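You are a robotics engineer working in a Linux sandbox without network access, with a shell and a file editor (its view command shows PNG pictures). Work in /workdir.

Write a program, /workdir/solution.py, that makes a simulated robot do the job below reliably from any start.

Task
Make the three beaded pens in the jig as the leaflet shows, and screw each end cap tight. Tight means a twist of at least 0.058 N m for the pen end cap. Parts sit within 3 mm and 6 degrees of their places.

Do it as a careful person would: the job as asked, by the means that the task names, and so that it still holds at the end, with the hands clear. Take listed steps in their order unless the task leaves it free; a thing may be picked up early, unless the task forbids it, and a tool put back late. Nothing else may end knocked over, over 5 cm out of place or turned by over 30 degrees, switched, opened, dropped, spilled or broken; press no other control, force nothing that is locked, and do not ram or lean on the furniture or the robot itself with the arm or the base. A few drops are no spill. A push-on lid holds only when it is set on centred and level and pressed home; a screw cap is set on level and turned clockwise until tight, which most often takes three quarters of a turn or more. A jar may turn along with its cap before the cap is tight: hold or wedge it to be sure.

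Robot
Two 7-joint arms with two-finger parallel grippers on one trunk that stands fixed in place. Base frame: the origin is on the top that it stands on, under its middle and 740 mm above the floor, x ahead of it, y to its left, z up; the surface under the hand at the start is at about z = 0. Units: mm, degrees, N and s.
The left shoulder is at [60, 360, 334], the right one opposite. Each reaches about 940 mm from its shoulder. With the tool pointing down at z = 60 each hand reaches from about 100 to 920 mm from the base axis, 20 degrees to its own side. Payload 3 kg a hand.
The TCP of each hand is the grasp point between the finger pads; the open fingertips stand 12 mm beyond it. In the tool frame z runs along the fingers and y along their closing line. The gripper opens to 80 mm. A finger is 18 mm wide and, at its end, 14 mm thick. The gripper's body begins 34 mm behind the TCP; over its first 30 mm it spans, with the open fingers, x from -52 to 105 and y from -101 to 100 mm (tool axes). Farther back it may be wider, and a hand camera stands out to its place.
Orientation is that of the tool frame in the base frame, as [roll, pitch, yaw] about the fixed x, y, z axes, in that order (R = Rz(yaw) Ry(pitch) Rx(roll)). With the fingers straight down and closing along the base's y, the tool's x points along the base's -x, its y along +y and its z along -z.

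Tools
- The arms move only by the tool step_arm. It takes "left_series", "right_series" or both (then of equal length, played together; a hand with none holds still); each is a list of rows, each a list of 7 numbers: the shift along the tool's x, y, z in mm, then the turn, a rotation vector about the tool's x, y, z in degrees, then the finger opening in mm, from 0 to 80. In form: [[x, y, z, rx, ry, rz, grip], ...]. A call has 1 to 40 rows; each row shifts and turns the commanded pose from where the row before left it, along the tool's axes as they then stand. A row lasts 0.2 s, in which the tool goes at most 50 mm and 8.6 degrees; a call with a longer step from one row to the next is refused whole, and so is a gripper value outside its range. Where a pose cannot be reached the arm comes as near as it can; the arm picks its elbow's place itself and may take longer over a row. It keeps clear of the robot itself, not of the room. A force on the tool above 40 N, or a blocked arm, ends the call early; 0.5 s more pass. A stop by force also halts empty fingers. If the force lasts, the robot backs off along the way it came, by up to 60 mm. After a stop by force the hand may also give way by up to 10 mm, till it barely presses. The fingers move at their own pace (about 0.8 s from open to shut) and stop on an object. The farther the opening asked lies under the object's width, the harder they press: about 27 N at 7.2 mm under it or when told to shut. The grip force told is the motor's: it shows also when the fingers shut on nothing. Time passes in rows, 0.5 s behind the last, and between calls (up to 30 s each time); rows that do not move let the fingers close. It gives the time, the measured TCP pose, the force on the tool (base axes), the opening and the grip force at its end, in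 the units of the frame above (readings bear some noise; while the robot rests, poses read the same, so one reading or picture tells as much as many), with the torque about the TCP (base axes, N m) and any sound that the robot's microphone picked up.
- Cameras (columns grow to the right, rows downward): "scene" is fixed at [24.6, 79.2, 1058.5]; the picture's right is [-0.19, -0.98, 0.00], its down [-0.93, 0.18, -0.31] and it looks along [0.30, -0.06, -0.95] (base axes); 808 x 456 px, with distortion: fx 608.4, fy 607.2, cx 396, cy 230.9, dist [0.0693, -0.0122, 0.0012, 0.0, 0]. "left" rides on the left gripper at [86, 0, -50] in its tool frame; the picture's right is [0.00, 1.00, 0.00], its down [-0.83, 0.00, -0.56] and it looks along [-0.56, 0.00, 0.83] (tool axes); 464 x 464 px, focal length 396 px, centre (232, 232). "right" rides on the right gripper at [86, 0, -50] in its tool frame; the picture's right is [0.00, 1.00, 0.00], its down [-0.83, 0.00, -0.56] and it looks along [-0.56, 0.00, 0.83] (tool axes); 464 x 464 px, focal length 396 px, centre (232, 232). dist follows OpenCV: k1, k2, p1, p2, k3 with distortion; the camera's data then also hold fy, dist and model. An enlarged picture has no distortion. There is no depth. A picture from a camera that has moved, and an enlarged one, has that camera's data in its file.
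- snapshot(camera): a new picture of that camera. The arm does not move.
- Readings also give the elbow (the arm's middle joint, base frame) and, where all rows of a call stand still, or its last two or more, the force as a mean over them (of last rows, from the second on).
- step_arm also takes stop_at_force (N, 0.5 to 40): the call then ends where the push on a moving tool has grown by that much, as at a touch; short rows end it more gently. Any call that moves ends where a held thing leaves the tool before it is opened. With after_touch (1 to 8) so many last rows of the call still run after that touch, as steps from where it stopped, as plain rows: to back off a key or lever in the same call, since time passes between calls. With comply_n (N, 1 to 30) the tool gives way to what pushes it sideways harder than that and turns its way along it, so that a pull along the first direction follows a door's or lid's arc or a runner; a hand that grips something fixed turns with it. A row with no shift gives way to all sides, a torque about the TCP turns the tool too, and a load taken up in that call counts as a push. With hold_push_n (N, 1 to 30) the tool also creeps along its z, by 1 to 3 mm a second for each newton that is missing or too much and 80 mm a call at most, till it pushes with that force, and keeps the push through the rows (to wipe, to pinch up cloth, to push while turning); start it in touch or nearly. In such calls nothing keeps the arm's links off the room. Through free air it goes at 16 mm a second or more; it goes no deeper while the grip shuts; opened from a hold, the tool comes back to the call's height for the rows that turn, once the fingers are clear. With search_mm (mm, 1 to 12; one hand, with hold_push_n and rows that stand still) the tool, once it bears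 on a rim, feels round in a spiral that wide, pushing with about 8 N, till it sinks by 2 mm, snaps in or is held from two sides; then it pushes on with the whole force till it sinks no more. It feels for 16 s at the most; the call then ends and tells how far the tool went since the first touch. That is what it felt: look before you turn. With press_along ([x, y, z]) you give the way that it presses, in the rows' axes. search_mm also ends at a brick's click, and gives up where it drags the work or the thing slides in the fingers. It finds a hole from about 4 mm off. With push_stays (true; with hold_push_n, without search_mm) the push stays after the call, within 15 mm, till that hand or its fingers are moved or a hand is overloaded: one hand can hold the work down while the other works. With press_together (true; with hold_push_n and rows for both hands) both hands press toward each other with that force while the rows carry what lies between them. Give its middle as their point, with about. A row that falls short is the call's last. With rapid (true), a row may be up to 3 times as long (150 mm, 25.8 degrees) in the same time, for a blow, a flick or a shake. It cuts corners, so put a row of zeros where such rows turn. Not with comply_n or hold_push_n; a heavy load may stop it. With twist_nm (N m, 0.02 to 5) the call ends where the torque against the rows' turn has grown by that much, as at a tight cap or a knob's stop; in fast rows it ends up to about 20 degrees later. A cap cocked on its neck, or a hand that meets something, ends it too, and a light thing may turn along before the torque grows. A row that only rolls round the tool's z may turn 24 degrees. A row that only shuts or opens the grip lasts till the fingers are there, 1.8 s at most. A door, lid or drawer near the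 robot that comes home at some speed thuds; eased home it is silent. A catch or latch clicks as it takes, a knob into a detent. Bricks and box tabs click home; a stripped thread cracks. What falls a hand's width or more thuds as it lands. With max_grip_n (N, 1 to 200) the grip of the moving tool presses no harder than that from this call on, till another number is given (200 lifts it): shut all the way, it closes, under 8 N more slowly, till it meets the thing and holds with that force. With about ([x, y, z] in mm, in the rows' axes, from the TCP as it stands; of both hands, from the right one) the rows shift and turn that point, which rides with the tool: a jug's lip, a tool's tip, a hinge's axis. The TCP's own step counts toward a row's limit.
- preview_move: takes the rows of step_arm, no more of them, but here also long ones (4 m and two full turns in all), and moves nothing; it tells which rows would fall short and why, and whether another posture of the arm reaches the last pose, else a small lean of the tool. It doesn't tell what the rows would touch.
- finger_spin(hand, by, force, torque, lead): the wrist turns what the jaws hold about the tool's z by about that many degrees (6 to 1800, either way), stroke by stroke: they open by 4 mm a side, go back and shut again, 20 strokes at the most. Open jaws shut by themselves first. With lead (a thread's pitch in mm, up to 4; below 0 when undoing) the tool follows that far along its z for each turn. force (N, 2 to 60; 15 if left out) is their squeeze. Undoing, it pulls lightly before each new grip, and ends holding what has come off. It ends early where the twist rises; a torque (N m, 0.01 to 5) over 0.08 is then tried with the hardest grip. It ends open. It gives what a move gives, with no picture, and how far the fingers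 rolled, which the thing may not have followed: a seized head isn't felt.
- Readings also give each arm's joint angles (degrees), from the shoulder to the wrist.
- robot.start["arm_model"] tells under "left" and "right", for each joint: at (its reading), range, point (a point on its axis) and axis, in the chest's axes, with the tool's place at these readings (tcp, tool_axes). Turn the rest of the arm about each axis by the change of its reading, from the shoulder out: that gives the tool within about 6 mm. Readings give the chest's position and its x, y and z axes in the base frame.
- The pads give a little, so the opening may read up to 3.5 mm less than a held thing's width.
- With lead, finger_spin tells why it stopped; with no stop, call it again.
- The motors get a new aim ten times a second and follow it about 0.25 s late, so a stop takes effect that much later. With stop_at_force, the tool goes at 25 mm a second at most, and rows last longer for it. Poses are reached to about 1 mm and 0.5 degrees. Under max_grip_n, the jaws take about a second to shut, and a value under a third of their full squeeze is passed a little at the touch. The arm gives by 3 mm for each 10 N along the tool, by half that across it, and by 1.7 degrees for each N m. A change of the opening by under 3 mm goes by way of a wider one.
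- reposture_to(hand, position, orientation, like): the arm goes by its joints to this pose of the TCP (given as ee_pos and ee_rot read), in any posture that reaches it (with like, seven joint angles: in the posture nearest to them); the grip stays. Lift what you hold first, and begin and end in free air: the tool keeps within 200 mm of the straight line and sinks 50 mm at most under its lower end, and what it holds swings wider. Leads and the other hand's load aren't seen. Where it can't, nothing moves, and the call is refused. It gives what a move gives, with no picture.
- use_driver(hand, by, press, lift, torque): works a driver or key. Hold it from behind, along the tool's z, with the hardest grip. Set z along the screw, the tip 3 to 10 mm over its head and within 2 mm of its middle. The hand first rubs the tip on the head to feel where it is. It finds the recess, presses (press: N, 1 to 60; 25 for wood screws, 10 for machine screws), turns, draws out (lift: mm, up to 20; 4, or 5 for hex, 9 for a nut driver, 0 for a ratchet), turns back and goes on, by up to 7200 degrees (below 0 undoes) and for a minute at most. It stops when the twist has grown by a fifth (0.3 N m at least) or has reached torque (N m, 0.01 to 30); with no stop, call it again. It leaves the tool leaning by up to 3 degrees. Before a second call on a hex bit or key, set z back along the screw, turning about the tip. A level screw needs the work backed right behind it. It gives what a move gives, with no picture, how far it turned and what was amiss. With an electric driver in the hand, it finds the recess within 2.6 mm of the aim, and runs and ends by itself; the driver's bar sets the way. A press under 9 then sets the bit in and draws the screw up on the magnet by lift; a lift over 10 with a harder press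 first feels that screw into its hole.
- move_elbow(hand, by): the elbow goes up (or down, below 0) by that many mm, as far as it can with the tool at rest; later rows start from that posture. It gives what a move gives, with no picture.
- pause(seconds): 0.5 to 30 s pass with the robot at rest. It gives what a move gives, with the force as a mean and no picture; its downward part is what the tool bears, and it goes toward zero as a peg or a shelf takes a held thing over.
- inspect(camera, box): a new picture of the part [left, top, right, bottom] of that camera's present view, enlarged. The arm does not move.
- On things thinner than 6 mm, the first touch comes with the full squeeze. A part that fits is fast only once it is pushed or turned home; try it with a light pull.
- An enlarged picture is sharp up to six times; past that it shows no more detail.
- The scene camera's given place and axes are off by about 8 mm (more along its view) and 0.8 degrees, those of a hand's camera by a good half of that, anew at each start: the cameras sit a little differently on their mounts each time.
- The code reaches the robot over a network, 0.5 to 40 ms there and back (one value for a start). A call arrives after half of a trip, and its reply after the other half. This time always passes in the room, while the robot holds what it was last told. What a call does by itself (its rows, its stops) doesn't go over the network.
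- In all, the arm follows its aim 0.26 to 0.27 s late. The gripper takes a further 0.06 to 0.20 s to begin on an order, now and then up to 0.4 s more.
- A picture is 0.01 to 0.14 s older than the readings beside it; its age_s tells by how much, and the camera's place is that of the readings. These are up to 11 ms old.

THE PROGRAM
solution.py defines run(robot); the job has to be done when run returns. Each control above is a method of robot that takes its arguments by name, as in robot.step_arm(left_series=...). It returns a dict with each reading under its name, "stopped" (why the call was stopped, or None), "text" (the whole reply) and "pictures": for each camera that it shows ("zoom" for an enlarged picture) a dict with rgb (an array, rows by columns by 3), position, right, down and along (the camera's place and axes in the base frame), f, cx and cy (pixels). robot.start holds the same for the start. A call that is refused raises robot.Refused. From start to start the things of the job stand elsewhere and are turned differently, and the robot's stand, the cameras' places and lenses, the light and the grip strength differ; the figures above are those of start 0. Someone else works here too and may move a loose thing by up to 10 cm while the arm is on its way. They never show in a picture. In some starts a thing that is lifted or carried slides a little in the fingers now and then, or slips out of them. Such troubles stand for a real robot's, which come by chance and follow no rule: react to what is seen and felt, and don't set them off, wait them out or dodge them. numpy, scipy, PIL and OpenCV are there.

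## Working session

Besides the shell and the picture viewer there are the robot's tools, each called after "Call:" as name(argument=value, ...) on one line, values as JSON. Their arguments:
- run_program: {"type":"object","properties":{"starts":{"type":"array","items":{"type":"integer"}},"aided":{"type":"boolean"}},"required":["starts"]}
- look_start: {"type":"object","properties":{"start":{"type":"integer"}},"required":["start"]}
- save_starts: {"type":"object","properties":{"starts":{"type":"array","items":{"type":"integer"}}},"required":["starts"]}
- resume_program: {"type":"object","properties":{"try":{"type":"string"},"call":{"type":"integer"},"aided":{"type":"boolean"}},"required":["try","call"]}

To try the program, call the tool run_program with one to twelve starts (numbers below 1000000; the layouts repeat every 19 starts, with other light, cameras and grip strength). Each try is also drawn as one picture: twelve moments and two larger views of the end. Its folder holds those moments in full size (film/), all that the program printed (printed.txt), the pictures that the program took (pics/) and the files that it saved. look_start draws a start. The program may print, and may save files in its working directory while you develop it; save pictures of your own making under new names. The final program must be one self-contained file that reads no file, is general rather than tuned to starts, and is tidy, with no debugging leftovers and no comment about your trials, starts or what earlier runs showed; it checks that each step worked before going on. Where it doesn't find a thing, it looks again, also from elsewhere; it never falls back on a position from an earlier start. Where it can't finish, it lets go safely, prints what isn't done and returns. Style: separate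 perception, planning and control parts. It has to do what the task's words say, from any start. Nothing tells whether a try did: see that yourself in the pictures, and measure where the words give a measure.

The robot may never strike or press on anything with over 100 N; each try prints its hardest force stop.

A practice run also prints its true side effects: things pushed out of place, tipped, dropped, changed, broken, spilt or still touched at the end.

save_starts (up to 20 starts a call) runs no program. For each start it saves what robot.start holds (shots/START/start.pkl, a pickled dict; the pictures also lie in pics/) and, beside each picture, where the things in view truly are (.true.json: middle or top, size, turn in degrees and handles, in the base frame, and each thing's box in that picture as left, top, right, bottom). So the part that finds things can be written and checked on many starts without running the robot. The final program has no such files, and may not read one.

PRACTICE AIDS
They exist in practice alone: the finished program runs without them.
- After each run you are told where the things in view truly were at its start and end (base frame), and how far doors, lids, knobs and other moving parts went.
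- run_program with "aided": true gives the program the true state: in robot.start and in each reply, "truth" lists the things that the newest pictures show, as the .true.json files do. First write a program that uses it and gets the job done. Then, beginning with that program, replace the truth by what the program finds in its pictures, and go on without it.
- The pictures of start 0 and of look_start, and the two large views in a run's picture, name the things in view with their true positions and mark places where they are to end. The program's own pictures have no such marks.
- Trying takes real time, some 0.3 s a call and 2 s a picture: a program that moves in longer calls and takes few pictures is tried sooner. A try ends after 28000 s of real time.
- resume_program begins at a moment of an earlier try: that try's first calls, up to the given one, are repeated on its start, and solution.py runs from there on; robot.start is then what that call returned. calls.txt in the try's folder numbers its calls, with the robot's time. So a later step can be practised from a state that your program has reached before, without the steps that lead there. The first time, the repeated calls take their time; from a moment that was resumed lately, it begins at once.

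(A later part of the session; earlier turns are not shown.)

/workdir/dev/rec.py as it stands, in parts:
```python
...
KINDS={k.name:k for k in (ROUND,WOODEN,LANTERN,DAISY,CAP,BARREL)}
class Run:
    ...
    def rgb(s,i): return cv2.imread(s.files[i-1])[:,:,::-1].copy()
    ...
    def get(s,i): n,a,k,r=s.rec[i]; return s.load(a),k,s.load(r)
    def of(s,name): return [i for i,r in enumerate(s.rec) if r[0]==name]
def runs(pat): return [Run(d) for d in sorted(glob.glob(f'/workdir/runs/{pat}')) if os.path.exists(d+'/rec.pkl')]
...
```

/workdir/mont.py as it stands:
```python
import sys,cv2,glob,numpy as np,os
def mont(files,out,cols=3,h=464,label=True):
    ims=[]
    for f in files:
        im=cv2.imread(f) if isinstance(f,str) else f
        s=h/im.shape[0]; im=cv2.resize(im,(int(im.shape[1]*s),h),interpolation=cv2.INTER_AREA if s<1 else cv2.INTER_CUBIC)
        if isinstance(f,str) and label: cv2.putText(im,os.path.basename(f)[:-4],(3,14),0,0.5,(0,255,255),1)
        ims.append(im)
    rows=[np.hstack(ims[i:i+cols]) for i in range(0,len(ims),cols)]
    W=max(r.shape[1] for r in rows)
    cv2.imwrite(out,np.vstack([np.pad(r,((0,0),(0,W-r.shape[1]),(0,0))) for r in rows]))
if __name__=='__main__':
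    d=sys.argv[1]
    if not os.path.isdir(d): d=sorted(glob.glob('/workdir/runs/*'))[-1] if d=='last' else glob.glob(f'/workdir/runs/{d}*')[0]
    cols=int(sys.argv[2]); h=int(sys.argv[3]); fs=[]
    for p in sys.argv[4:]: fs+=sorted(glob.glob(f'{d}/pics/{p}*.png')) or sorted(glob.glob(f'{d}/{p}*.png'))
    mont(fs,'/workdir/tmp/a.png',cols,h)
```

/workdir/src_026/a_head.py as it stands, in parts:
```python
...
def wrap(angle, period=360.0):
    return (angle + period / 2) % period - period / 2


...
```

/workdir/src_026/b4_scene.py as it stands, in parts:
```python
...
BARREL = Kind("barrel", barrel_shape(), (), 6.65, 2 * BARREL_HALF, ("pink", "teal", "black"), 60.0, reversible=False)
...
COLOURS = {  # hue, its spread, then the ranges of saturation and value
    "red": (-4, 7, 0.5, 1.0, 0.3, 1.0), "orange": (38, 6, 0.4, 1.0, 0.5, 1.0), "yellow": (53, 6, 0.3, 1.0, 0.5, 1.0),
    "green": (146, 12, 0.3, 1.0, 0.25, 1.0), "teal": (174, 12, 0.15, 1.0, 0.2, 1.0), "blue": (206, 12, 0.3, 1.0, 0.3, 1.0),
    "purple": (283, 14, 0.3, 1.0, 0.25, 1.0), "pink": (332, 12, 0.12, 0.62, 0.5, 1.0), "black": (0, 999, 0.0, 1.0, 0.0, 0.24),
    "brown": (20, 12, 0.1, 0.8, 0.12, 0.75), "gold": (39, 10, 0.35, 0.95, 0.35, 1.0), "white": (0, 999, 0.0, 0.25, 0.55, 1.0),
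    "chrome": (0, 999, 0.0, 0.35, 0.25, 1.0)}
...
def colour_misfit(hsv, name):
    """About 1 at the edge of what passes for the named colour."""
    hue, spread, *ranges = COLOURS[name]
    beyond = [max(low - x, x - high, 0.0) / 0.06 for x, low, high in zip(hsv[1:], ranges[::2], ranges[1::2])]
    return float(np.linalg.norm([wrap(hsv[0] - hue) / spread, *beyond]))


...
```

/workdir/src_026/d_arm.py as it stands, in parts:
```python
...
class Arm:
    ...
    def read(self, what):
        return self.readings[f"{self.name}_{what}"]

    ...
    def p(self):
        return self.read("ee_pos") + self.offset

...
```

Call:
run_program(starts=[67,68,69,70,71,72,73,74], aided=true)

```text
start 67: the program ran to its end; ended at 362 s after 350 calls; force stops 0; side effects: none; picture: runs/028_start67/film.png
truly, at the start (base frame, mm): pen beading jig middle [239.0, -139.0, 24.0], turned 139.0 degrees; pink pen barrel middle [330.0, -375.0, 77.0], turned -90.0 degrees; round green bead middle [381.0, -13.0, 8.0], turned -168.0 degrees; daisy bead middle [260.0, 135.0, 19.0], turned 96.0 degrees; round pink bead middle [308.0, 166.0, 15.0], turned 6.0 degrees; teal pen barrel middle [330.0, -435.0, 77.0], turned -90.0 degrees; round orange bead middle [225.0, 289.0, 7.0], turned -123.0 degrees; wooden barrel bead middle [312.0, 199.0, 19.0], turned -103.0 degrees; black pen barrel middle [330.0, -315.0, 77.0], turned -90.0 degrees; round red bead middle [364.0, 151.0, 15.0], turned 112.0 degrees; round purple bead middle [375.0, -187.0, 7.0], turned 84.0 degrees; pen end cap middle [371.0, -54.0, 8.0], turned 68.0 degrees; pen end cap middle [240.0, -375.0, 16.0], turned -90.0 degrees; pen end cap middle [379.0, -496.0, 7.0], turned 58.0 degrees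; beaded pen leaflet middle [507.0, -165.0, 133.0], turned -89.0 degrees; pen barrel board middle [285.0, -375.0, 19.0], turned -90.0 degrees
truly, at the end (base frame, mm): pen beading jig middle [239.0, -139.0, 24.0], turned 139.0 degrees; pink pen barrel middle [342.0, -262.0, 6.0], turned -85.0 degrees; round green bead middle [381.0, -13.0, 8.0], turned -168.0 degrees; teal pen barrel middle [230.0, -198.0, 6.0], turned 56.0 degrees; round orange bead middle [225.0, 289.0, 7.0], turned -123.0 degrees; round blue bead middle [150.0, 256.0, 7.0], turned -115.0 degrees; black pen barrel middle [224.0, -254.0, 6.0], turned -79.0 degrees; gold lantern bead middle [150.0, 61.0, 10.0], turned -75.0 degrees; round purple bead middle [375.0, -187.0, 7.0], turned 84.0 degrees; pen end cap middle [371.0, -54.0, 8.0], turned 68.0 degrees; pen end cap middle [240.0, -375.0, 16.0], turned -90.0 degrees; pen end cap middle [379.0, -496.0, 7.0], turned 58.0 degrees; pen barrel board middle [285.0, -375.0, 19.0], turned -90.0 degrees; round black bead middle [225.0, 87.0, 20.0], turned -90.0 degrees; beaded pen leaflet middle [507.0, -165.0, 133.0], turned -89.0 degrees; bead peg board middle [285.0, 115.0, 13.0], turned -90.0 degrees

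start 68: the program ran to its end; ended at 345 s after 348 calls; force stops 0; side effects: none; picture: runs/028_start68/film.png
truly, at the start (base frame, mm): pen beading jig middle [335.0, -40.0, 24.0], turned -90.0 degrees; pink pen barrel middle [380.0, -275.0, 77.0], turned -90.0 degrees; round green bead middle [237.0, 82.0, 7.0], turned 14.0 degrees; daisy bead middle [219.0, 300.0, 11.0], turned -165.0 degrees; round pink bead middle [279.0, 368.0, 7.0], turned -37.0 degrees; teal pen barrel middle [380.0, -335.0, 77.0], turned -90.0 degrees; round orange bead middle [193.0, 240.0, 7.0], turned 79.0 degrees; wooden barrel bead middle [421.0, 146.0, 19.0], turned 61.0 degrees; round blue bead middle [218.0, 151.0, 7.0], turned -159.0 degrees; black pen barrel middle [380.0, -215.0, 77.0], turned -90.0 degrees; round red bead middle [203.0, 24.0, 7.0], turned 159.0 degrees; gold lantern bead middle [181.0, 202.0, 11.0], turned 115.0 degrees; round purple bead middle [361.0, 103.0, 15.0], turned -143.0 degrees; pen end cap middle [243.0, -35.0, 8.0], turned 100.0 degrees; pen end cap middle [311.0, -302.0, 16.0], turned -155.0 degrees; pen end cap middle [507.0, -470.0, 8.0], turned 146.0 degrees
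truly, at the end (base frame, mm): pen beading jig middle [335.0, -40.0, 24.0], turned -90.0 degrees; pink pen barrel middle [431.0, -28.0, 6.0], turned -174.0 degrees; round green bead middle [237.0, 82.0, 7.0], turned 14.0 degrees; daisy bead middle [219.0, 300.0, 11.0], turned -165.0 degrees; round pink bead middle [279.0, 368.0, 7.0], turned -37.0 degrees; round orange bead middle [193.0, 240.0, 7.0], turned 79.0 degrees; wooden barrel bead middle [421.0, 146.0, 19.0], turned 61.0 degrees; round blue bead middle [218.0, 151.0, 7.0], turned -159.0 degrees; round red bead middle [203.0, 24.0, 7.0], turned 159.0 degrees; gold lantern bead middle [181.0, 202.0, 11.0], turned 115.0 degrees; round purple bead middle [361.0, 103.0, 15.0], turned -143.0 degrees; pen end cap middle [243.0, -35.0, 8.0], turned 100.0 degrees; pen end cap middle [507.0, -470.0, 8.0], turned 146.0 degrees; pen barrel board middle [335.0, -275.0, 19.0], turned -90.0 degrees

start 69: the program ran to its end; ended at 456 s after 464 calls; force stops 0; side effects: none; picture: runs/028_start69/film.png
truly, at the start (base frame, mm): pen beading jig middle [241.0, 42.0, 24.0], turned 1.0 degrees; pink pen barrel middle [380.0, -225.0, 77.0], turned -90.0 degrees; round green bead middle [332.0, 134.0, 7.0], turned -21.0 degrees; daisy bead middle [451.0, 319.0, 11.0], turned 35.0 degrees; round pink bead middle [249.0, 204.0, 15.0], turned -49.0 degrees; teal pen barrel middle [380.0, -285.0, 77.0], turned -90.0 degrees; round orange bead middle [367.0, 245.0, 15.0], turned 163.0 degrees; wooden barrel bead middle [261.0, 287.0, 19.0], turned -97.0 degrees; round blue bead middle [306.0, 376.0, 15.0], turned -22.0 degrees; black pen barrel middle [380.0, -165.0, 77.0], turned -90.0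 degrees; round red bead middle [383.0, 67.0, 7.0], turned -76.0 degrees; gold lantern bead middle [390.0, 109.0, 11.0], turned -87.0 degrees; round purple bead middle [261.0, 402.0, 7.0], turned -161.0 degrees; pen end cap middle [364.0, -42.0, 8.0], turned 85.0 degrees; pen end cap middle [247.0, -217.0, 16.0], turned 104.0 degrees; beaded pen leaflet middle [564.0, 13.0, 133.0], turned -93.0 degrees
truly, at the end (base frame, mm): pen beading jig middle [241.0, 42.0, 24.0], turned 1.0 degrees; pink pen barrel middle [299.0, -175.0, 14.0], turned -90.0 degrees; round green bead middle [332.0, 134.0, 7.0], turned -21.0 degrees; daisy bead middle [451.0, 319.0, 11.0], turned 35.0 degrees; round pink bead middle [249.0, 204.0, 15.0], turned -49.0 degrees; teal pen barrel middle [380.0, -285.0, 77.0], turned -90.0 degrees; round orange bead middle [367.0, 245.0, 15.0], turned 163.0 degrees; wooden barrel bead middle [261.0, 287.0, 19.0], turned -97.0 degrees; round blue bead middle [306.0, 376.0, 15.0], turned -22.0 degrees; black pen barrel middle [380.0, -165.0, 77.0], turned -90.0 degrees; round red bead middle [383.0, 67.0, 7.0], turned -76.0 degrees; gold lantern bead middle [390.0, 109.0, 11.0], turned -87.0 degrees; round purple bead middle [261.0, 402.0, 7.0], turned -161.0 degrees; pen end cap middle [364.0, -42.0, 8.0], turned 85.0 degrees; pen end cap middle [247.0, -217.0, 16.0], turned 104.0 degrees; beaded pen leaflet middle [564.0, 13.0, 133.0], turned -93.0 degrees

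start 70: the program ran to its end; ended at 336 s after 345 calls; force stops 0; side effects: none; picture: runs/028_start70/film.png
truly, at the start (base frame, mm): pen beading jig middle [335.0, -90.0, 24.0], turned -90.0 degrees; pink pen barrel middle [380.0, -325.0, 77.0], turned -90.0 degrees; round green bead middle [315.0, 326.0, 7.0], turned -66.0 degrees; daisy bead middle [253.0, -17.0, 11.0], turned 14.0 degrees; teal pen barrel middle [380.0, -385.0, 77.0], turned -90.0 degrees; round orange bead middle [201.0, 307.0, 7.0], turned 85.0 degrees; wooden barrel bead middle [376.0, 196.0, 19.0], turned -141.0 degrees; black pen barrel middle [380.0, -265.0, 77.0], turned -90.0 degrees; round red bead middle [205.0, 87.0, 7.0], turned 98.0 degrees; gold lantern bead middle [382.0, 305.0, 11.0], turned 9.0 degrees; pen end cap middle [176.0, -164.0, 8.0], turned -38.0 degrees; pen end cap middle [126.0, -254.0, 8.0], turned -171.0 degrees; beaded pen leaflet middle [555.0, -108.0, 133.0], turned -90.0 degrees; pen barrel board middle [335.0, -325.0, 19.0], turned -90.0 degrees; bead peg board middle [335.0, 165.0, 13.0], turned -90.0 degrees; round black bead middle [275.0, 137.0, 20.0], turned -90.0 degrees
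truly, at the end (base frame, mm): pen beading jig middle [335.0, -90.0, 24.0], turned -90.0 degrees; round green bead middle [315.0, 326.0, 7.0], turned -66.0 degrees; daisy bead middle [253.0, -17.0, 11.0], turned 14.0 degrees; teal pen barrel middle [430.0, -136.0, 6.0], turned -68.0 degrees; round orange bead middle [201.0, 307.0, 7.0], turned 85.0 degrees; wooden barrel bead middle [376.0, 196.0, 19.0], turned -141.0 degrees; round red bead middle [205.0, 87.0, 7.0], turned 98.0 degrees; gold lantern bead middle [382.0, 305.0, 11.0], turned 9.0 degrees; pen end cap middle [176.0, -164.0, 8.0], turned -38.0 degrees; pen end cap middle [126.0, -254.0, 8.0], turned -171.0 degrees; pen barrel board middle [335.0, -325.0, 19.0], turned -90.0 degrees; round black bead middle [275.0, 137.0, 20.0], turned -90.0 degrees

start 71: the program ran to its end; ended at 339 s after 344 calls; force stops 0; side effects: none; picture: runs/028_start71/film.png
truly, at the start (base frame, mm): pen beading jig middle [307.0, -77.0, 24.0], turned -174.0 degrees; pink pen barrel middle [380.0, -275.0, 77.0], turned -90.0 degrees; round green bead middle [491.0, 202.0, 7.0], turned 54.0 degrees; daisy bead middle [296.0, 354.0, 11.0], turned -63.0 degrees; round pink bead middle [210.0, 35.0, 7.0], turned 169.0 degrees; teal pen barrel middle [380.0, -335.0, 77.0], turned -90.0 degrees; round orange bead middle [311.0, 263.0, 15.0], turned 77.0 degrees; wooden barrel bead middle [251.0, 30.0, 11.0], turned 131.0 degrees; round blue bead middle [207.0, 344.0, 7.0], turned 115.0 degrees; black pen barrel middle [380.0, -215.0, 77.0], turned -90.0 degrees; round red bead middle [337.0, 30.0, 8.0], turned -33.0 degrees; gold lantern bead middle [382.0, 356.0, 11.0], turned -27.0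 degrees; round purple bead middle [220.0, 234.0, 7.0], turned -136.0 degrees; pen end cap middle [193.0, -162.0, 8.0], turned 77.0 degrees; pen end cap middle [318.0, -316.0, 16.0], turned -64.0 degrees; pen end cap middle [308.0, -412.0, 8.0], turned -172.0 degrees
truly, at the end (base frame, mm): pen beading jig middle [307.0, -77.0, 24.0], turned -174.0 degrees; round green bead middle [491.0, 202.0, 7.0], turned 54.0 degrees; daisy bead middle [296.0, 354.0, 11.0], turned -63.0 degrees; round pink bead middle [210.0, 35.0, 7.0], turned 169.0 degrees; round orange bead middle [311.0, 263.0, 15.0], turned 77.0 degrees; wooden barrel bead middle [251.0, 30.0, 11.0], turned 131.0 degrees; round blue bead middle [207.0, 344.0, 7.0], turned 115.0 degrees; round red bead middle [337.0, 30.0, 8.0], turned -33.0 degrees; gold lantern bead middle [382.0, 356.0, 11.0], turned -27.0 degrees; round purple bead middle [220.0, 234.0, 7.0], turned -136.0 degrees; pen end cap middle [193.0, -162.0, 8.0], turned 77.0 degrees; pen barrel board middle [335.0, -275.0, 19.0], turned -90.0 degrees

start 72: the program ran to its end; ended at 356 s after 357 calls; force stops 0; side effects: none; picture: runs/028_start72/film.png
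truly, at the start (base frame, mm): pen beading jig middle [335.0, 60.0, 24.0], turned -90.0 degrees; pink pen barrel middle [380.0, -175.0, 77.0], turned -90.0 degrees; round green bead middle [282.0, 320.0, 15.0], turned -104.0 degrees; daisy bead middle [346.0, 225.0, 19.0], turned -99.0 degrees; round pink bead middle [334.0, 182.0, 7.0], turned -13.0 degrees; teal pen barrel middle [380.0, -235.0, 77.0], turned -90.0 degrees; round orange bead middle [244.0, 343.0, 15.0], turned -45.0 degrees; wooden barrel bead middle [446.0, 427.0, 11.0], turned -46.0 degrees; round blue bead middle [207.0, 469.0, 7.0], turned 84.0 degrees; black pen barrel middle [380.0, -115.0, 77.0], turned -90.0 degrees; round red bead middle [377.0, 471.0, 7.0], turned -141.0 degrees; gold lantern bead middle [415.0, 105.0, 11.0], turned -115.0 degrees; round purple bead middle [252.0, 90.0, 7.0], turned -19.0 degrees; pen end cap middle [176.0, -50.0, 8.0], turned 18.0 degrees; pen end cap middle [211.0, -237.0, 8.0], turned -104.0 degrees; pen end cap middle [157.0, -256.0, 8.0], turned 10.0 degrees
truly, at the end (base frame, mm): pen beading jig middle [335.0, 60.0, 24.0], turned -90.0 degrees; pink pen barrel middle [469.0, 21.0, 6.0], turned -10.0 degrees; round green bead middle [282.0, 320.0, 15.0], turned -104.0 degrees; daisy bead middle [346.0, 225.0, 19.0], turned -99.0 degrees; round pink bead middle [334.0, 182.0, 7.0], turned -13.0 degrees; teal pen barrel middle [348.0, 43.0, 81.0], turned -90.0 degrees; round orange bead middle [244.0, 343.0, 15.0], turned -45.0 degrees; wooden barrel bead middle [446.0, 427.0, 11.0], turned -46.0 degrees; round blue bead middle [207.0, 469.0, 7.0], turned 84.0 degrees; black pen barrel middle [394.0, -8.0, 6.0], turned 10.0 degrees; round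 red bead middle [377.0, 471.0, 7.0], turned -141.0 degrees; gold lantern bead middle [415.0, 105.0, 11.0], turned -115.0 degrees; round purple bead middle [252.0, 90.0, 7.0], turned -19.0 degrees; pen end cap middle [176.0, -50.0, 8.0], turned 18.0 degrees; pen end cap middle [211.0, -237.0, 8.0], turned -104.0 degrees; pen end cap middle [157.0, -256.0, 8.0], turned 10.0 degrees

start 73: the program ran to its end; ended at 329 s after 338 calls; force stops 0; side effects: none; picture: runs/028_start73/film.png
truly, at the start (base frame, mm): pen beading jig middle [335.0, -140.0, 24.0], turned -90.0 degrees; pink pen barrel middle [380.0, -375.0, 77.0], turned -90.0 degrees; round green bead middle [184.0, -110.0, 7.0], turned 154.0 degrees; daisy bead middle [206.0, 210.0, 11.0], turned -73.0 degrees; round pink bead middle [383.0, 19.0, 15.0], turned -172.0 degrees; teal pen barrel middle [380.0, -435.0, 77.0], turned -90.0 degrees; round orange bead middle [199.0, 50.0, 7.0], turned -75.0 degrees; wooden barrel bead middle [220.0, 6.0, 11.0], turned 31.0 degrees; round blue bead middle [241.0, 174.0, 15.0], turned -170.0 degrees; black pen barrel middle [380.0, -315.0, 77.0], turned -90.0 degrees; round red bead middle [224.0, -170.0, 7.0], turned -115.0 degrees; gold lantern bead middle [458.0, 175.0, 11.0], turned 70.0 degrees; round purple bead middle [362.0, 196.0, 15.0], turned 36.0 degrees; pen end cap middle [201.0, -298.0, 6.0], turned -89.0 degrees; pen end cap middle [247.0, -417.0, 16.0], turned -41.0 degrees; pen end cap middle [278.0, -467.0, 16.0], turned -54.0 degrees
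truly, at the end (base frame, mm): pen beading jig middle [335.0, -140.0, 24.0], turned -90.0 degrees; pink pen barrel middle [305.0, -260.0, 8.0], turned -163.0 degrees; round green bead middle [184.0, -110.0, 7.0], turned 154.0 degrees; daisy bead middle [206.0, 210.0, 11.0], turned -73.0 degrees; round pink bead middle [383.0, 19.0, 15.0], turned -172.0 degrees; teal pen barrel middle [429.0, -181.0, 6.0], turned -155.0 degrees; round orange bead middle [199.0, 50.0, 7.0], turned -75.0 degrees; wooden barrel bead middle [220.0, 6.0, 11.0], turned 31.0 degrees; black pen barrel middle [428.0, -281.0, 15.0], turned 3.0 degrees; round red bead middle [224.0, -170.0, 7.0], turned -115.0 degrees; pen end cap middle [201.0, -298.0, 6.0], turned -89.0 degrees; pen end cap middle [247.0, -417.0, 16.0], turned -41.0 degrees; round black bead middle [275.0, 87.0, 20.0], turned -90.0 degrees; pen barrel board middle [335.0, -375.0, 19.0], turned -90.0 degrees; bead peg board middle [335.0, 115.0, 13.0], turned -90.0 degrees

start 74: the program ran to its end; ended at 337 s after 351 calls; force stops 0; side effects: none; picture: runs/028_start74/film.png
truly, at the start (base frame, mm): pen beading jig middle [335.0, -90.0, 24.0], turned -90.0 degrees; pink pen barrel middle [380.0, -325.0, 77.0], turned -90.0 degrees; round green bead middle [192.0, -35.0, 7.0], turned -33.0 degrees; daisy bead middle [260.0, 303.0, 11.0], turned 172.0 degrees; round pink bead middle [413.0, 5.0, 8.0], turned -131.0 degrees; teal pen barrel middle [380.0, -385.0, 77.0], turned -90.0 degrees; round orange bead middle [462.0, 200.0, 8.0], turned -45.0 degrees; wooden barrel bead middle [368.0, 320.0, 11.0], turned 95.0 degrees; round blue bead middle [252.0, -68.0, 7.0], turned 151.0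 degrees; black pen barrel middle [380.0, -265.0, 77.0], turned -90.0 degrees; round red bead middle [231.0, -11.0, 7.0], turned 133.0 degrees; gold lantern bead middle [300.0, 220.0, 19.0], turned 61.0 degrees; round purple bead middle [225.0, 143.0, 7.0], turned 114.0 degrees; pen end cap middle [330.0, -244.0, 16.0], turned -15.0 degrees; pen end cap middle [192.0, -374.0, 8.0], turned 93.0 degrees; pen end cap middle [293.0, -545.0, 8.0], turned -110.0 degrees
truly, at the end (base frame, mm): pen beading jig middle [335.0, -90.0, 24.0], turned -90.0 degrees; round green bead middle [192.0, -35.0, 7.0], turned -33.0 degrees; daisy bead middle [260.0, 303.0, 11.0], turned 172.0 degrees; round pink bead middle [413.0, 5.0, 8.0], turned -131.0 degrees; teal pen barrel middle [343.0, -90.0, 81.0], turned -90.0 degrees; round orange bead middle [462.0, 200.0, 8.0], turned -45.0 degrees; wooden barrel bead middle [368.0, 320.0, 11.0], turned 95.0 degrees; round blue bead middle [252.0, -68.0, 7.0], turned 151.0 degrees; round red bead middle [231.0, -11.0, 7.0], turned 133.0 degrees; gold lantern bead middle [300.0, 220.0, 19.0], turned 61.0 degrees; round purple bead middle [225.0, 143.0, 7.0], turned 114.0 degrees; pen end cap middle [192.0, -374.0, 8.0], turned 93.0 degrees; pen barrel board middle [335.0, -325.0, 19.0], turned -90.0 degrees; round black bead middle [275.0, 137.0, 20.0], turned -90.0 degrees
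```

```bash
cd /workdir; grep -hE "DROP|XP|NOWAY|STOP|END|keep_views.*outs" runs/028_start*/log.txt | cut -c1-190 | grep -v "force on the tool changed"; cat > tmp/v.py <<'E'
exec(open('/workdir/dev/rec.py').read())
ims=[]
for r in runs('028_*'):
    I=[i for i in r.of('keep_views') if not r.rec[i][1][0].startswith('out')]
    (tag,V),_,_=r.get(I[-1])
    ims.append(cv2.resize(V[0].rgb[:,:,::-1],(480,480),interpolation=cv2.INTER_AREA))
cv2.imwrite('/workdir/tmp/a.png',np.vstack([np.hstack(ims[:4]),np.hstack(ims[4:])]))
E
python3 tmp/v.py
```

```text
 119   180   STOP right step_arm  {'heard': 'thud'} [ 303.8 -269.4  197.7] F [-0.8, -0.3, -0.3] q [ 22 -28  -6 166   4  61  15]
 139   192 DROP [ 304.4 -269.5   64.5] [('pink pen barrel', [341.0, -261.0, 6.0], 90, [12.0, 13.0, 138.0])]
 164   233   STOP right step_arm  {'heard': 'thud'} [ 249.1 -173.9  244.5] F [0.7, -0.4, 0.0] q [ 13 -41  22 165  30  72  30]
 184   245 DROP [ 247.4 -175.2   50.1] [('teal pen barrel', [233.0, -204.0, 6.0], 90, [12.0, 13.0, 138.0])]
 209   293   STOP right step_arm  {'heard': 'thud'} [ 289.6 -256.2  210.1] F [0.4, 0.1, -0.2] q [-25 -78  62 174  61  81 -34]
 229   305 DROP [ 289.  -256.6   69.9] [('black pen barrel', [224.0, -254.0, 6.0], 90, [12.0, 13.0, 138.0])]
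 261   334   #33 keep_views 0.0s outskirts left 5v
 292   362   #34 keep_views 0.0s outskirts right 5v
 292   362 END real 447 cpu 50
 126   184   STOP right step_arm  {'heard': 'thud, thud'} [352.9 -50.9 239.8] F [-0.4, 0.3, 0.0] q [  5  -3  41 133   2  69   0]
 146   196 DROP [352.9 -51.3  51.1] [('pink pen barrel', [431.0, -28.0, 6.0], 90, [12.0, 13.0, 138.0])]
 188   246 DROP [344.9 -41.6  51.2] [('teal pen barrel', [343.0, -40.0, 81.0], 0, [12.0, 13.0, 138.0])]
 228   292 DROP [ 379.4 -197.2   73.6] [('black pen barrel', [326.0, -159.0, 6.0], 90, [12.0, 13.0, 138.0])]
 259   318   #35 keep_views 0.0s outskirts left 5v
 290   345   #36 keep_views 0.0s outskirts right 5v
 290   345 END real 413 cpu 47
 124   177   STOP right step_arm  {'heard': 'thud'} [ 303.  -124.5  231.6] F [0.0, 0.1, 0.0] q [ 30 -30  16 163  11  46 -69]
 144   189 DROP [ 302.9 -124.6   65.1] [('pink pen barrel', [299.0, -175.0, 14.0], 90, [12.0, 13.0, 138.0])]
 374   456 END real 560 cpu 90
 126   181   STOP right step_arm  {'heard': 'thud'} [ 357.7 -139.7  225.2] F [-0.2, -0.4, -0.2] q [ 11 -24  28 158  16  44  -5]
 146   194 DROP [ 357.  -140.    60.6] [('pink pen barrel', [378.0, -214.0, 15.0], 95, [12.0, 13.0, 138.0])]
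 163   224   STOP right step_arm  {'heard': 'thud'} [ 344.9 -107.9  245.5] F [0.0, -0.5, 0.3] q [ 11 -25  31 155  17  48  -2]
 183   236 DROP [ 344.6 -108.8   53. ] [('teal pen barrel', [428.0, -138.0, 6.0], 90, [12.0, 13.0, 138.0])]
 225   282 DROP [ 367.6 -238.4   79.2] [('black pen barrel', [415.0, -146.0, 6.0], 90, [12.0, 13.0, 138.0])]
 256   308   #35 keep_views 0.0s outskirts left 5v
 287   336   #36 keep_views 0.0s outskirts right 5v
 287   336 END real 431 cpu 48
 144   194 DROP [ 370.9 -125.6   53.6] [('pink pen barrel', [339.0, -109.0, 20.0], 75, [12.0, 13.0, 138.0])]
 181   237 DROP [311.7 -90.8  47.1] [('teal pen barrel', [287.0, -160.0, 14.0], 90, [12.0, 13.0, 138.0])]
 224   284 DROP [ 359.2 -186.7   67.7] [('black pen barrel', [365.0, -251.0, 14.0], 90, [12.0, 13.0, 138.0])]
 255   312   #33 keep_views 0.0s outskirts left 5v
 286   339   #34 keep_views 0.0s outskirts right 5v
 286   339 END real 420 cpu 47
 146   189 DROP [358.  -35.1  65.8] [('pink pen barrel', [469.0, 21.0, 6.0], 90, [12.0, 13.0, 138.0])]
 188   242 DROP [347.1  42.1  51.7] [('teal pen barrel', [348.0, 43.0, 81.0], 0, [12.0, 13.0, 138.0])]
 215   289   STOP right step_arm  {'heard': 'thud'} [ 381.5 -113.8  198.4] F [-0.3, 0.1, 1.0] q [  1  -6  42 144 -13  55 -39]
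 235   301 DROP [ 380.1 -113.7   75.9] [('black pen barrel', [394.0, -8.0, 6.0], 93, [12.0, 13.0, 138.0])]
 266   328   #35 keep_views 0.0s outskirts left 5v
 297   356   #36 keep_views 0.0s outskirts right 5v
 297   356 END real 429 cpu 46
 116   169   STOP right step_arm  {'heard': 'thud'} [ 364.  -259.   238.9] F [-0.1, 0.1, -0.5] q [ 15 -34   4 166   3  48 -29]
 136   182 DROP [ 363.6 -259.8   67.5] [('pink pen barrel', [305.0, -260.0, 8.0], 88, [12.0, 13.0, 138.0])]
 173   226 DROP [ 337.1 -136.2   44.7] [('teal pen barrel', [429.0, -181.0, 6.0], 90, [12.0, 13.0, 138.0])]
 218   274 DROP [ 377.5 -297.    71.5] [('black pen barrel', [428.0, -281.0, 15.0], 81, [12.0, 13.0, 138.0])]
 249   301   #35 keep_views 0.0s outskirts left 5v
 280   329   #36 keep_views 0.0s outskirts right 5v
 280   329 END real 422 cpu 49
 126   177   STOP right step_arm  {'heard': 'thud'} [ 370.6 -215.7  193. ] F [-0.3, -0.2, 0.2] q [  9 -23  18 165  12  38 -14]
 146   190 DROP [ 369.2 -215.6   67.2] [('pink pen barrel', [419.0, -170.0, 6.0], 90, [12.0, 13.0, 138.0])]
 191   240 DROP [344.7 -93.   40.9] [('teal pen barrel', [343.0, -90.0, 81.0], 0, [12.0, 13.0, 138.0])]
 231   283 DROP [ 375.9 -254.2   75.5] [('black pen barrel', [377.0, -238.0, 44.0], 90, [12.0, 13.0, 138.0])]
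 262   310   #35 keep_views 0.0s outskirts left 5v
 293   337   #36 keep_views 0.0s outskirts right 5v
 293   337 END real 421 cpu 46
```

View /workdir/tmp/a.png

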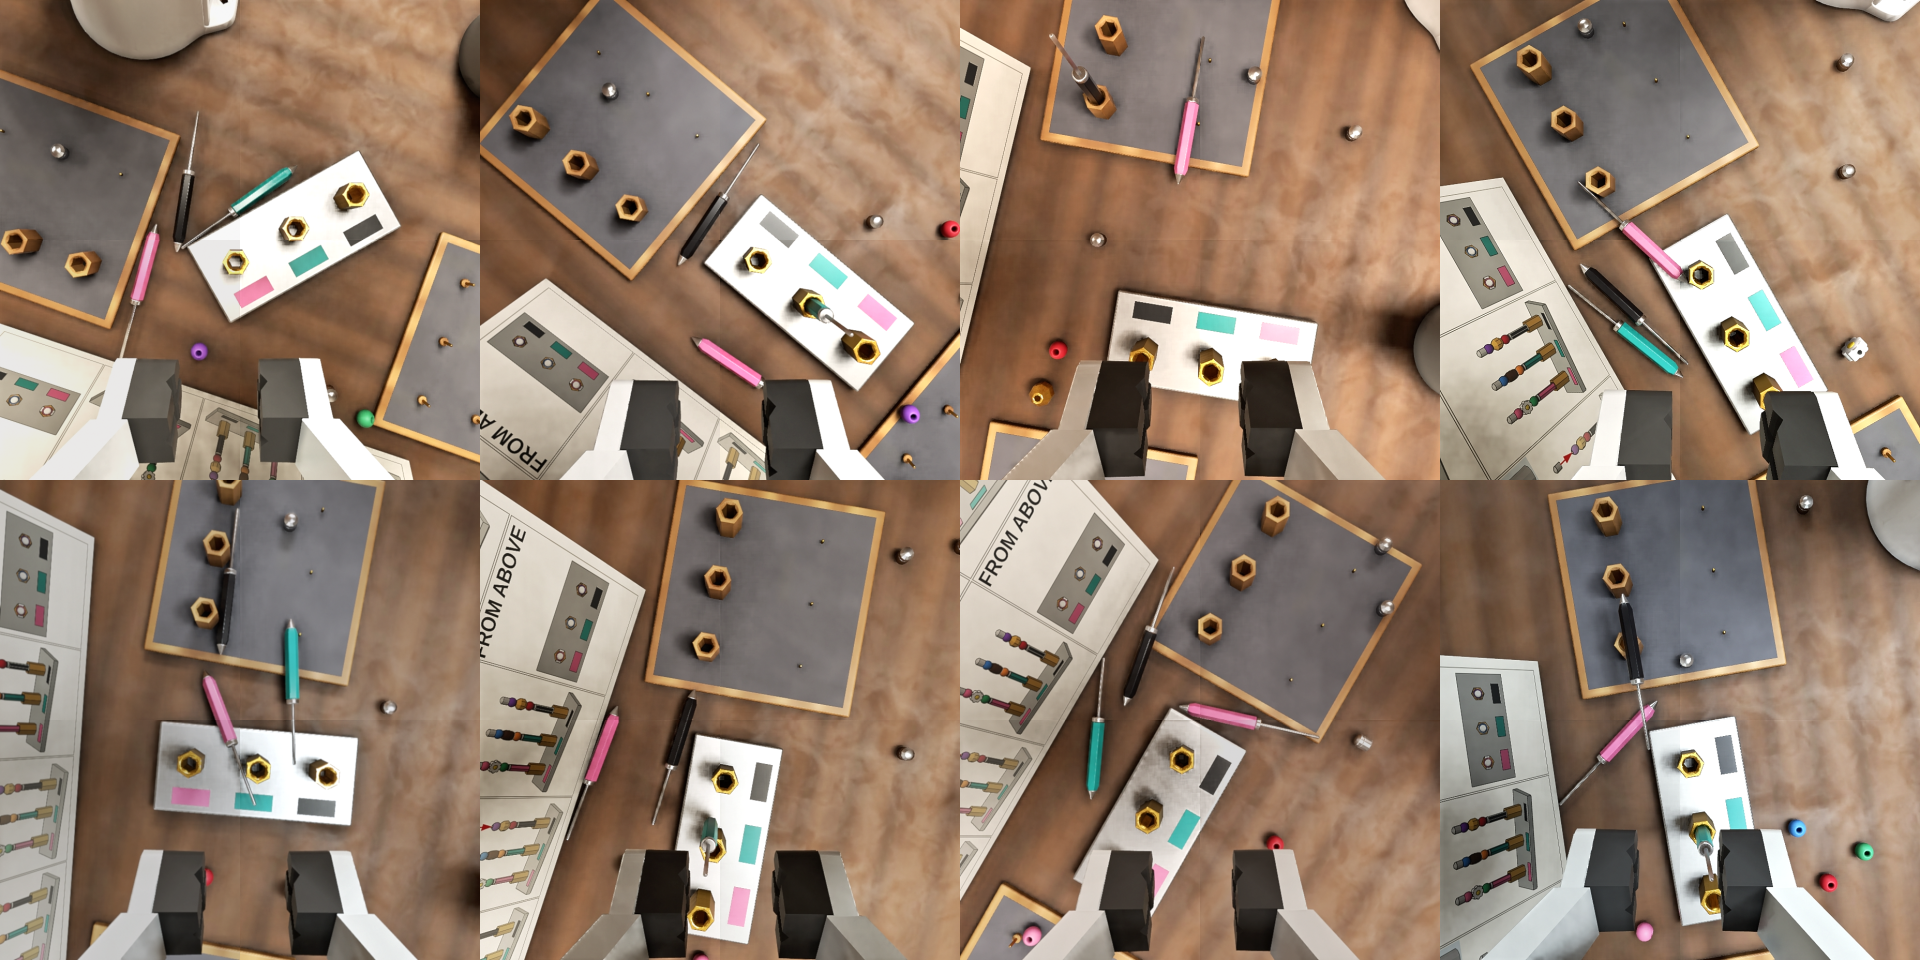

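```bash
cd /workdir && grep -E "measure_barrel|sweep|SEARCH|Error|REFIND|find_small" runs/028_start69/log.txt | cut -c1-230 | head -24; cat > tmp/v.py <<'E'
exec(open('/workdir/dev/rec.py').read())
r=Run('028_start69')
for i in r.of('measure_barrel')[:12]:
    a,k,res=r.get(i); print(i,res.p.round(),res.hsv,[round(colour_misfit(res.hsv,c),1) for c in BARREL.colours])
ims=[]
for n in (67,73):
  r=Run(f'028_start{n}')
  for i in r.of('keep_views')[-2:]:
    (tag,V),_,_=r.get(i)
    ims.append(np.hstack([cv2.resize(v.rgb[:,:,::-1],(300,300),interpolation=cv2.INTER_AREA) for v in V]))
cv2.imwrite('/workdir/tmp/a.png',np.vstack(ims))
E
python3 tmp/v.py
```

```text
   2     4 sweep_table (0, 0, 0)
  77    80   #0 measure_barrel 0.6s 3v barrel [ 380.  -285.5   77.7] lean 0.0 yaw 0.3 sup 0.58 tip [ 380.  -285.5  146.7] <teal barrel err [ 0.  -0.5  0.7] yaw -90 tilt 0>
  77    80   #1 measure_barrel 0.4s 2v barrel [ 380.1 -225.4   77.4] lean 0.2 yaw 0.7 sup 0.60 tip [ 380.4 -225.4  146.4] <pink barrel err [ 0.1 -0.4  0.4] yaw -90 tilt 0>
  77    80   #2 measure_barrel 0.6s 3v barrel [ 379.9 -165.6   77.1] lean 0.2 yaw -0.8 sup 0.58 tip [ 380.  -165.7  146.1] <black barrel err [-0.1 -0.6  0.1] yaw -90 tilt 0>
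  77    80   #3 find_small_parts 18.1s rou0.72(367,245) rou0.70(394,349) end0.69(364,-42) rou0.68(383,67) end0.67(144,-184) rou0.67(274,237) rou0.64(249,204) rou0.61(332,134) lan0.61(390,109) end0.60(247,-217) rou0.59(306,376) woo
 103   149   #21 measure_barrel 0.7s 2v barrel [ 379.9 -225.1   76.9] lean 0.2 yaw 1.1 sup 0.69 tip [ 380.  -225.3  145.9] <pink barrel err [-0.1 -0.1 -0.1] yaw -90 tilt 0>
 148   196   #25 measure_barrel 0.7s 2v barrel [ 379.9 -284.9   76.3] lean 0.1 yaw 0.1 sup 0.71 tip [ 380.  -285.   145.3] <teal barrel err [-0.1  0.1 -0.7] yaw -90 tilt 0>
 152   204 sweep_table (0, 0, 0)
 226   279   #27 measure_barrel 0.3s 2v barrel [ 380.  -285.6   77.7] lean 0.3 yaw 1.8 sup 0.59 tip [ 380.1 -285.9  146.7] <teal barrel err [ 0.  -0.6  0.7] yaw -90 tilt 0>
 226   279   #28 measure_barrel 0.3s 2v barrel [ 381.3 -226.6   78. ] lean 2.3 yaw -2.3 sup 0.10 tip [ 383.1 -228.8  146.9] <teal barrel err [ 1.3 58.4  1. ] yaw -90 tilt 0>
 226   279   #29 measure_barrel 0.5s 3v barrel [ 380.2 -165.1   76.8] lean 0.3 yaw -3.4 sup 0.54 tip [ 380.3 -165.6  145.8] <black barrel err [ 0.2 -0.1 -0.2] yaw -90 tilt 0>
 226   279   #30 find_small_parts 16.3s woo0.62(260,287) rou0.62(275,237) end0.61(247,-218) dai0.53(450,319) woo0.49(294,15) woo0.45(378,-288) woo0.44(310,13) end0.42(462,-185)
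 226   279 sweep_table (35, -45, 0)
 300   369   #31 measure_barrel 0.5s 3v barrel [ 379.8 -285.    76.6] lean 0.6 yaw 0.4 sup 0.59 tip [ 380.5 -285.4  145.6] <teal barrel err [-0.2 -0.  -0.4] yaw -90 tilt 0>
 300   369   #32 measure_barrel 0.3s 2v barrel [ 381.3 -224.6   77.3] lean 2.1 yaw 2.2 sup 0.07 tip [ 382.3 -222.3  146.3] <black barrel err [  1.3 -59.6   0.3] yaw -90 tilt 0>
 300   369   #33 measure_barrel 0.5s 3v barrel [ 380.4 -165.1   76.4] lean 0.1 yaw -1.6 sup 0.59 tip [ 380.4 -165.2  145.4] <black barrel err [ 0.4 -0.1 -0.6] yaw -90 tilt 0>
 300   369   #34 find_small_parts 13.4s rou0.52(249,204) end0.49(276,236)
 300   369 sweep_table (-35, 45, 0)
 374   456   #35 measure_barrel 0.1s 1v barrel [ 380.  -286.9   76.1] lean 1.3 yaw 7.5 sup 0.54 tip [ 380.1 -285.3  145.1] <teal barrel err [-0.  -1.9 -0.9] yaw -90 tilt 0>
 374   456   #36 measure_barrel 0.1s 1v barrel [ 381.2 -224.2   77.6] lean 1.1 yaw -5.2 sup 0.38 tip [ 381.  -222.9  146.6] <black barrel err [  1.2 -59.2   0.6] yaw -90 tilt 0>
 374   456   #37 measure_barrel 0.1s 1v barrel [ 379.9 -165.4   76.3] lean 0.3 yaw -5.4 sup 0.51 tip [ 380.1 -165.7  145.3] <black barrel err [-0.1 -0.4 -0.7] yaw -90 tilt 0>
 374   456   #38 find_small_parts 13.0s rou0.58(306,376)
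AttributeError: 'NoneType' object has no attribute 'p'
0 [ 380. -286.   78.] [168.15   0.61   0.52] [13.7, 0.5, 4.6]
1 [ 380. -225.   77.] [346.05   0.5    0.89] [1.2, 14.3, 10.8]
2 [ 380. -166.   77.] [16.36  0.33  0.13] [7.2, 13.2, 0.0]
21 [ 380. -225.   77.] [353.3    0.64   0.63] [1.8, 14.9, 6.5]
25 [ 380. -285.   76.] [142.73   0.45   0.29] [14.7, 2.6, 0.8]
27 [ 380. -286.   78.] [159.13   0.5    0.36] [14.6, 1.2, 2.0]
28 [ 381. -227.   78.] [15.35  0.24  0.35] [4.3, 13.2, 1.9]
29 [ 380. -165.   77.] [6.67 0.29 0.12] [6.9, 14.0, 0.0]
31 [ 380. -285.   77.] [162.     0.63   0.37] [14.3, 1.0, 2.2]
32 [ 381. -225.   77.] [13.    0.19  0.63] [3.4, 13.4, 6.6]
33 [ 380. -165.   76.] [13.33  0.33  0.11] [7.4, 13.5, 0.0]
35 [ 380. -287.   76.] [30.    0.24  0.53] [4.8, 12.0, 4.8]
```

View /workdir/tmp/a.png

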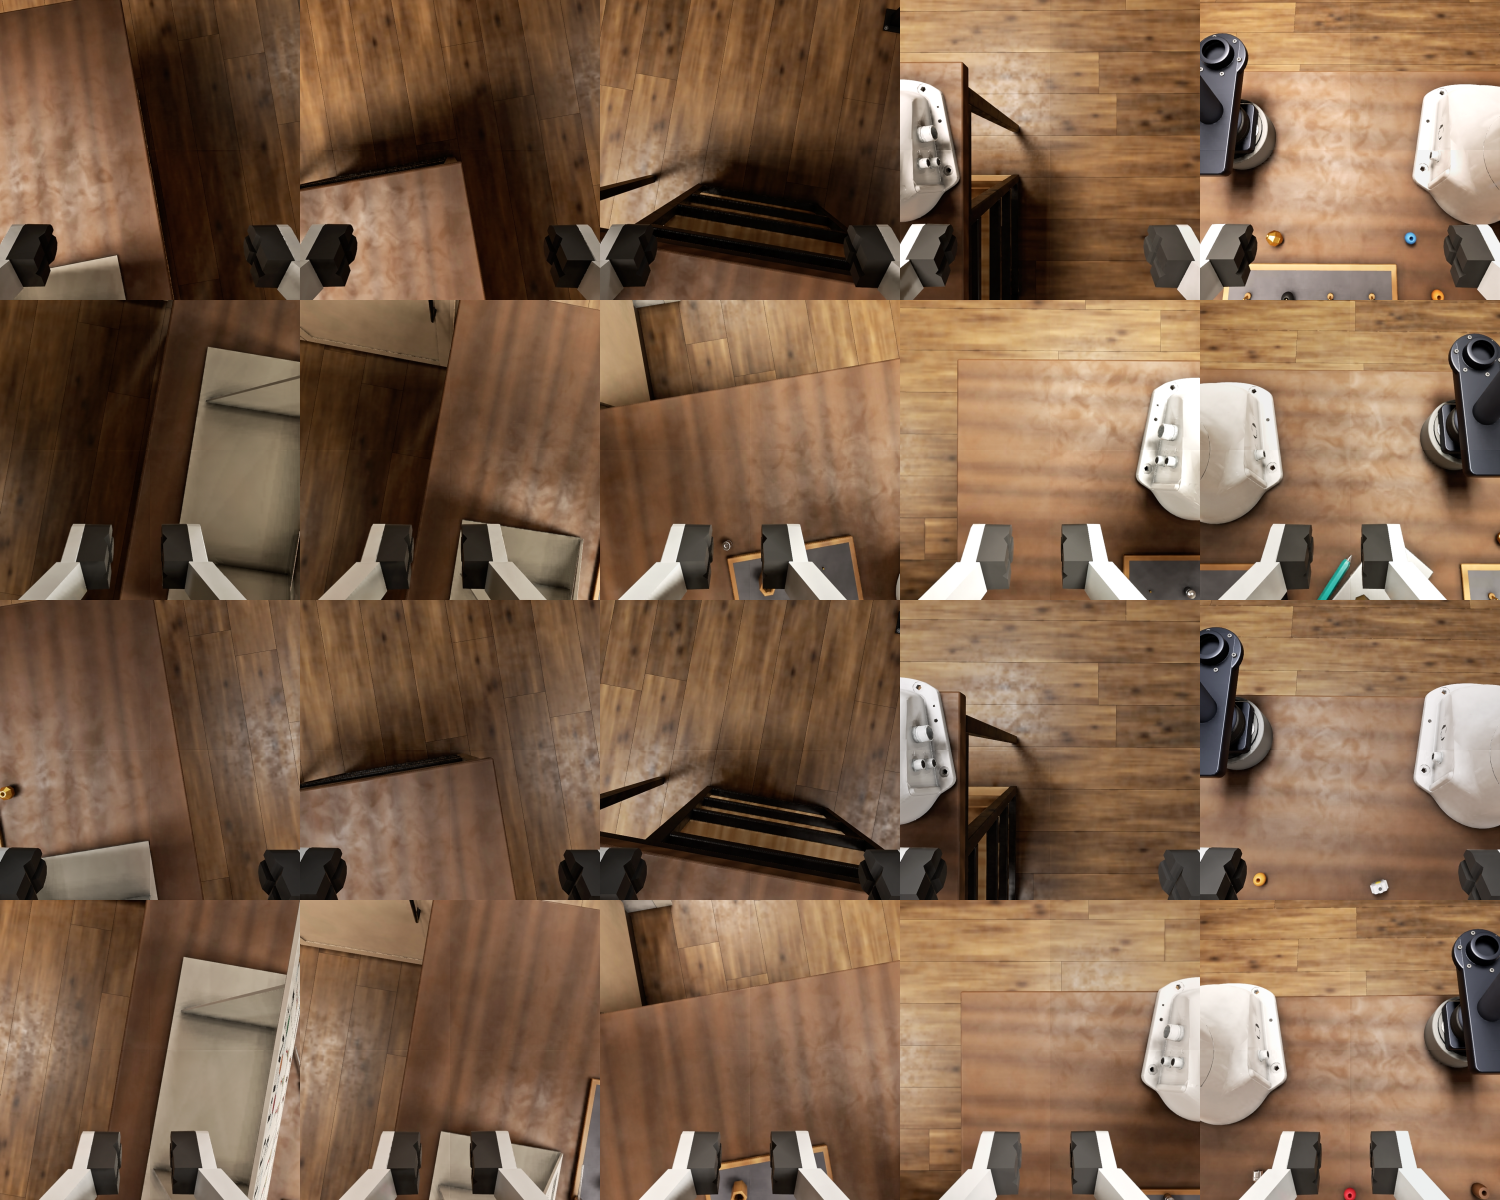

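```bash
cd /workdir && cat > dev/col.py <<'E'
exec(open('/workdir/dev/rec.py').read())
rows=[]
def true_colour(n):
    for c in ('red','orange','yellow','green','teal','blue','purple','pink','black'):
        if c in n: return c
    return 'brown' if 'wooden' in n else 'gold' if 'lantern' in n else 'white' if 'daisy' in n else 'chrome'
for r in runs('019_*')+runs('026_*')+runs('027_*')+runs('028_*'):
    for i,(name,a,k,res) in enumerate(r.rec):
        if name in('measure_part','measure_barrel','find_small_parts') and res:
            V=a[1] if name!='measure_barrel' else a[0]
            T={t['name']+str(np.round(np.array(t['centre'])/20)):t for v in V for t in v['truth']}.values()
            far=V[0]['size']>500
            for q in (res if isinstance(res,list) else [res]):
                if q['support']<0.4 or (name=='measure_barrel' and q['p'][2]>79): continue
                TT=[t for t in T if np.linalg.norm(t['centre']-q['p'])<4]
                if TT and KINDS[q['part']].name.split()[0] in TT[0]['name']: rows.append((q['part'],true_colour(TT[0]['name']),far,r.dir[-11:],i,q['hsv']))
pickle.dump(rows,open('/workdir/tmp/col.pkl','wb'))
for key in sorted({x[:3] for x in rows}):
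    X=[x for x in rows if x[:3]==key]; H=np.array([x[5] for x in X]); h0=COLOURS[key[1]][0]; H[:,0]=h0+wrap(H[:,0]-h0)
    m=np.array([colour_misfit(x[5],key[1]) for x in X]); o=np.array([min([colour_misfit(x[5],c) for c in KINDS[key[0]].colours if c!=key[1]],default=9) for x in X])
    print(key,len(X),'h',np.percentile(H[:,0],[0,50,100]).round(),'s',np.percentile(H[:,1],[0,50,100]),'v',np.percentile(H[:,2],[0,50,100]),'mis %.1f margin %.1f'%(m.max(),(o-m).min()))
E
python3 dev/col.py
```

```text
('barrel', 'black', False) 34 h [-108.   16.   25.] s [0.06 0.24 0.44] v [0.06 0.12 0.17] mis 0.1 margin 6.2
('barrel', 'black', True) 43 h [-100.   18.   45.] s [0.04 0.3  0.51] v [0.06 0.15 0.96] mis 11.9 margin -6.9
('barrel', 'pink', False) 29 h [327. 344. 356.] s [0.47 0.56 0.64] v [0.46 0.69 0.85] mis 2.0 margin 1.9
('barrel', 'pink', True) 41 h [209. 338. 352.] s [0.05 0.49 0.57] v [0.58 0.74 0.89] mis 10.3 margin -7.0
('barrel', 'teal', False) 29 h [143. 172. 182.] s [0.45 0.69 0.81] v [0.23 0.45 0.59] mis 2.6 margin -1.8
('barrel', 'teal', True) 48 h [ 30. 173. 186.] s [0.12 0.63 0.75] v [0.34 0.49 0.62] mis 12.0 margin -7.8
('daisy bead', 'white', False) 28 h [-159.   23.  100.] s [0.01 0.04 0.16] v [0.66 0.82 0.98] mis 0.2 margin 8.8
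('daisy bead', 'white', True) 40 h [-171.   26.  180.] s [0.   0.02 0.07] v [0.77 0.97 1.  ] mis 0.2 margin 8.8
('end cap', 'chrome', False) 66 h [-148.   27.   44.] s [0.01 0.19 0.52] v [0.38 0.49 0.76] mis 2.9 margin 6.1
('end cap', 'chrome', True) 119 h [-160.   31.  180.] s [0.   0.09 0.37] v [0.41 0.67 0.93] mis 0.3 margin 8.7
('lantern bead', 'gold', False) 29 h [30. 36. 41.] s [0.73 0.78 0.86] v [0.46 0.62 0.74] mis 0.9 margin 8.1
('lantern bead', 'gold', True) 38 h [30. 36. 53.] s [0.49 0.78 0.86] v [0.44 0.66 0.92] mis 1.4 margin 7.6
('round bead', 'black', True) 9 h [30. 37. 86.] s [0.06 0.11 0.23] v [0.13 0.18 0.2 ] mis 0.1 margin 5.7
('round bead', 'blue', False) 30 h [202. 210. 213.] s [0.57 0.64 0.72] v [0.48 0.69 0.83] mis 0.5 margin 3.8
('round bead', 'blue', True) 41 h [199. 204. 210.] s [0.48 0.59 0.68] v [0.57 0.86 1.  ] mis 0.6 margin 3.8
('round bead', 'green', False) 23 h [138. 145. 154.] s [0.55 0.6  0.64] v [0.37 0.59 0.71] mis 0.7 margin 1.7
('round bead', 'green', True) 37 h [141. 146. 158.] s [0.51 0.56 0.62] v [0.58 0.72 0.86] mis 1.0 margin 3.0
('round bead', 'orange', False) 31 h [26. 32. 39.] s [0.65 0.75 0.82] v [0.55 0.8  0.97] mis 1.9 margin 2.2
('round bead', 'orange', True) 37 h [32. 39. 45.] s [0.53 0.66 0.76] v [0.75 0.94 1.  ] mis 1.2 margin 0.1
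('round bead', 'pink', False) 22 h [325. 335. 344.] s [0.38 0.45 0.53] v [0.59 0.82 0.96] mis 1.0 margin 0.7
('round bead', 'pink', True) 41 h [307. 328. 342.] s [0.17 0.33 0.46] v [0.69 0.9  1.  ] mis 2.1 margin 0.7
('round bead', 'purple', False) 31 h [269. 280. 289.] s [0.44 0.54 0.65] v [0.42 0.7  0.9 ] mis 1.0 margin 2.0
('round bead', 'purple', True) 41 h [271. 280. 293.] s [0.39 0.49 0.57] v [0.6  0.82 0.95] mis 0.9 margin 2.5
('round bead', 'red', False) 27 h [-7. -4. -1.] s [0.74 0.77 0.85] v [0.45 0.7  0.81] mis 0.4 margin 2.6
('round bead', 'red', True) 36 h [-9. -4. -2.] s [0.67 0.74 0.83] v [0.57 0.81 0.97] mis 0.7 margin 1.5
('round bead', 'yellow', True) 11 h [51. 54. 61.] s [0.45 0.58 0.65] v [0.83 0.94 1.  ] mis 1.3 margin 1.8
('wooden bead', 'brown', False) 19 h [16. 23. 25.] s [0.58 0.73 0.8 ] v [0.14 0.29 0.42] mis 0.4 margin 8.6
('wooden bead', 'brown', True) 42 h [ 2. 21. 33.] s [0.08 0.33 0.69] v [0.24 0.51 0.7 ] mis 1.5 margin 7.5
```

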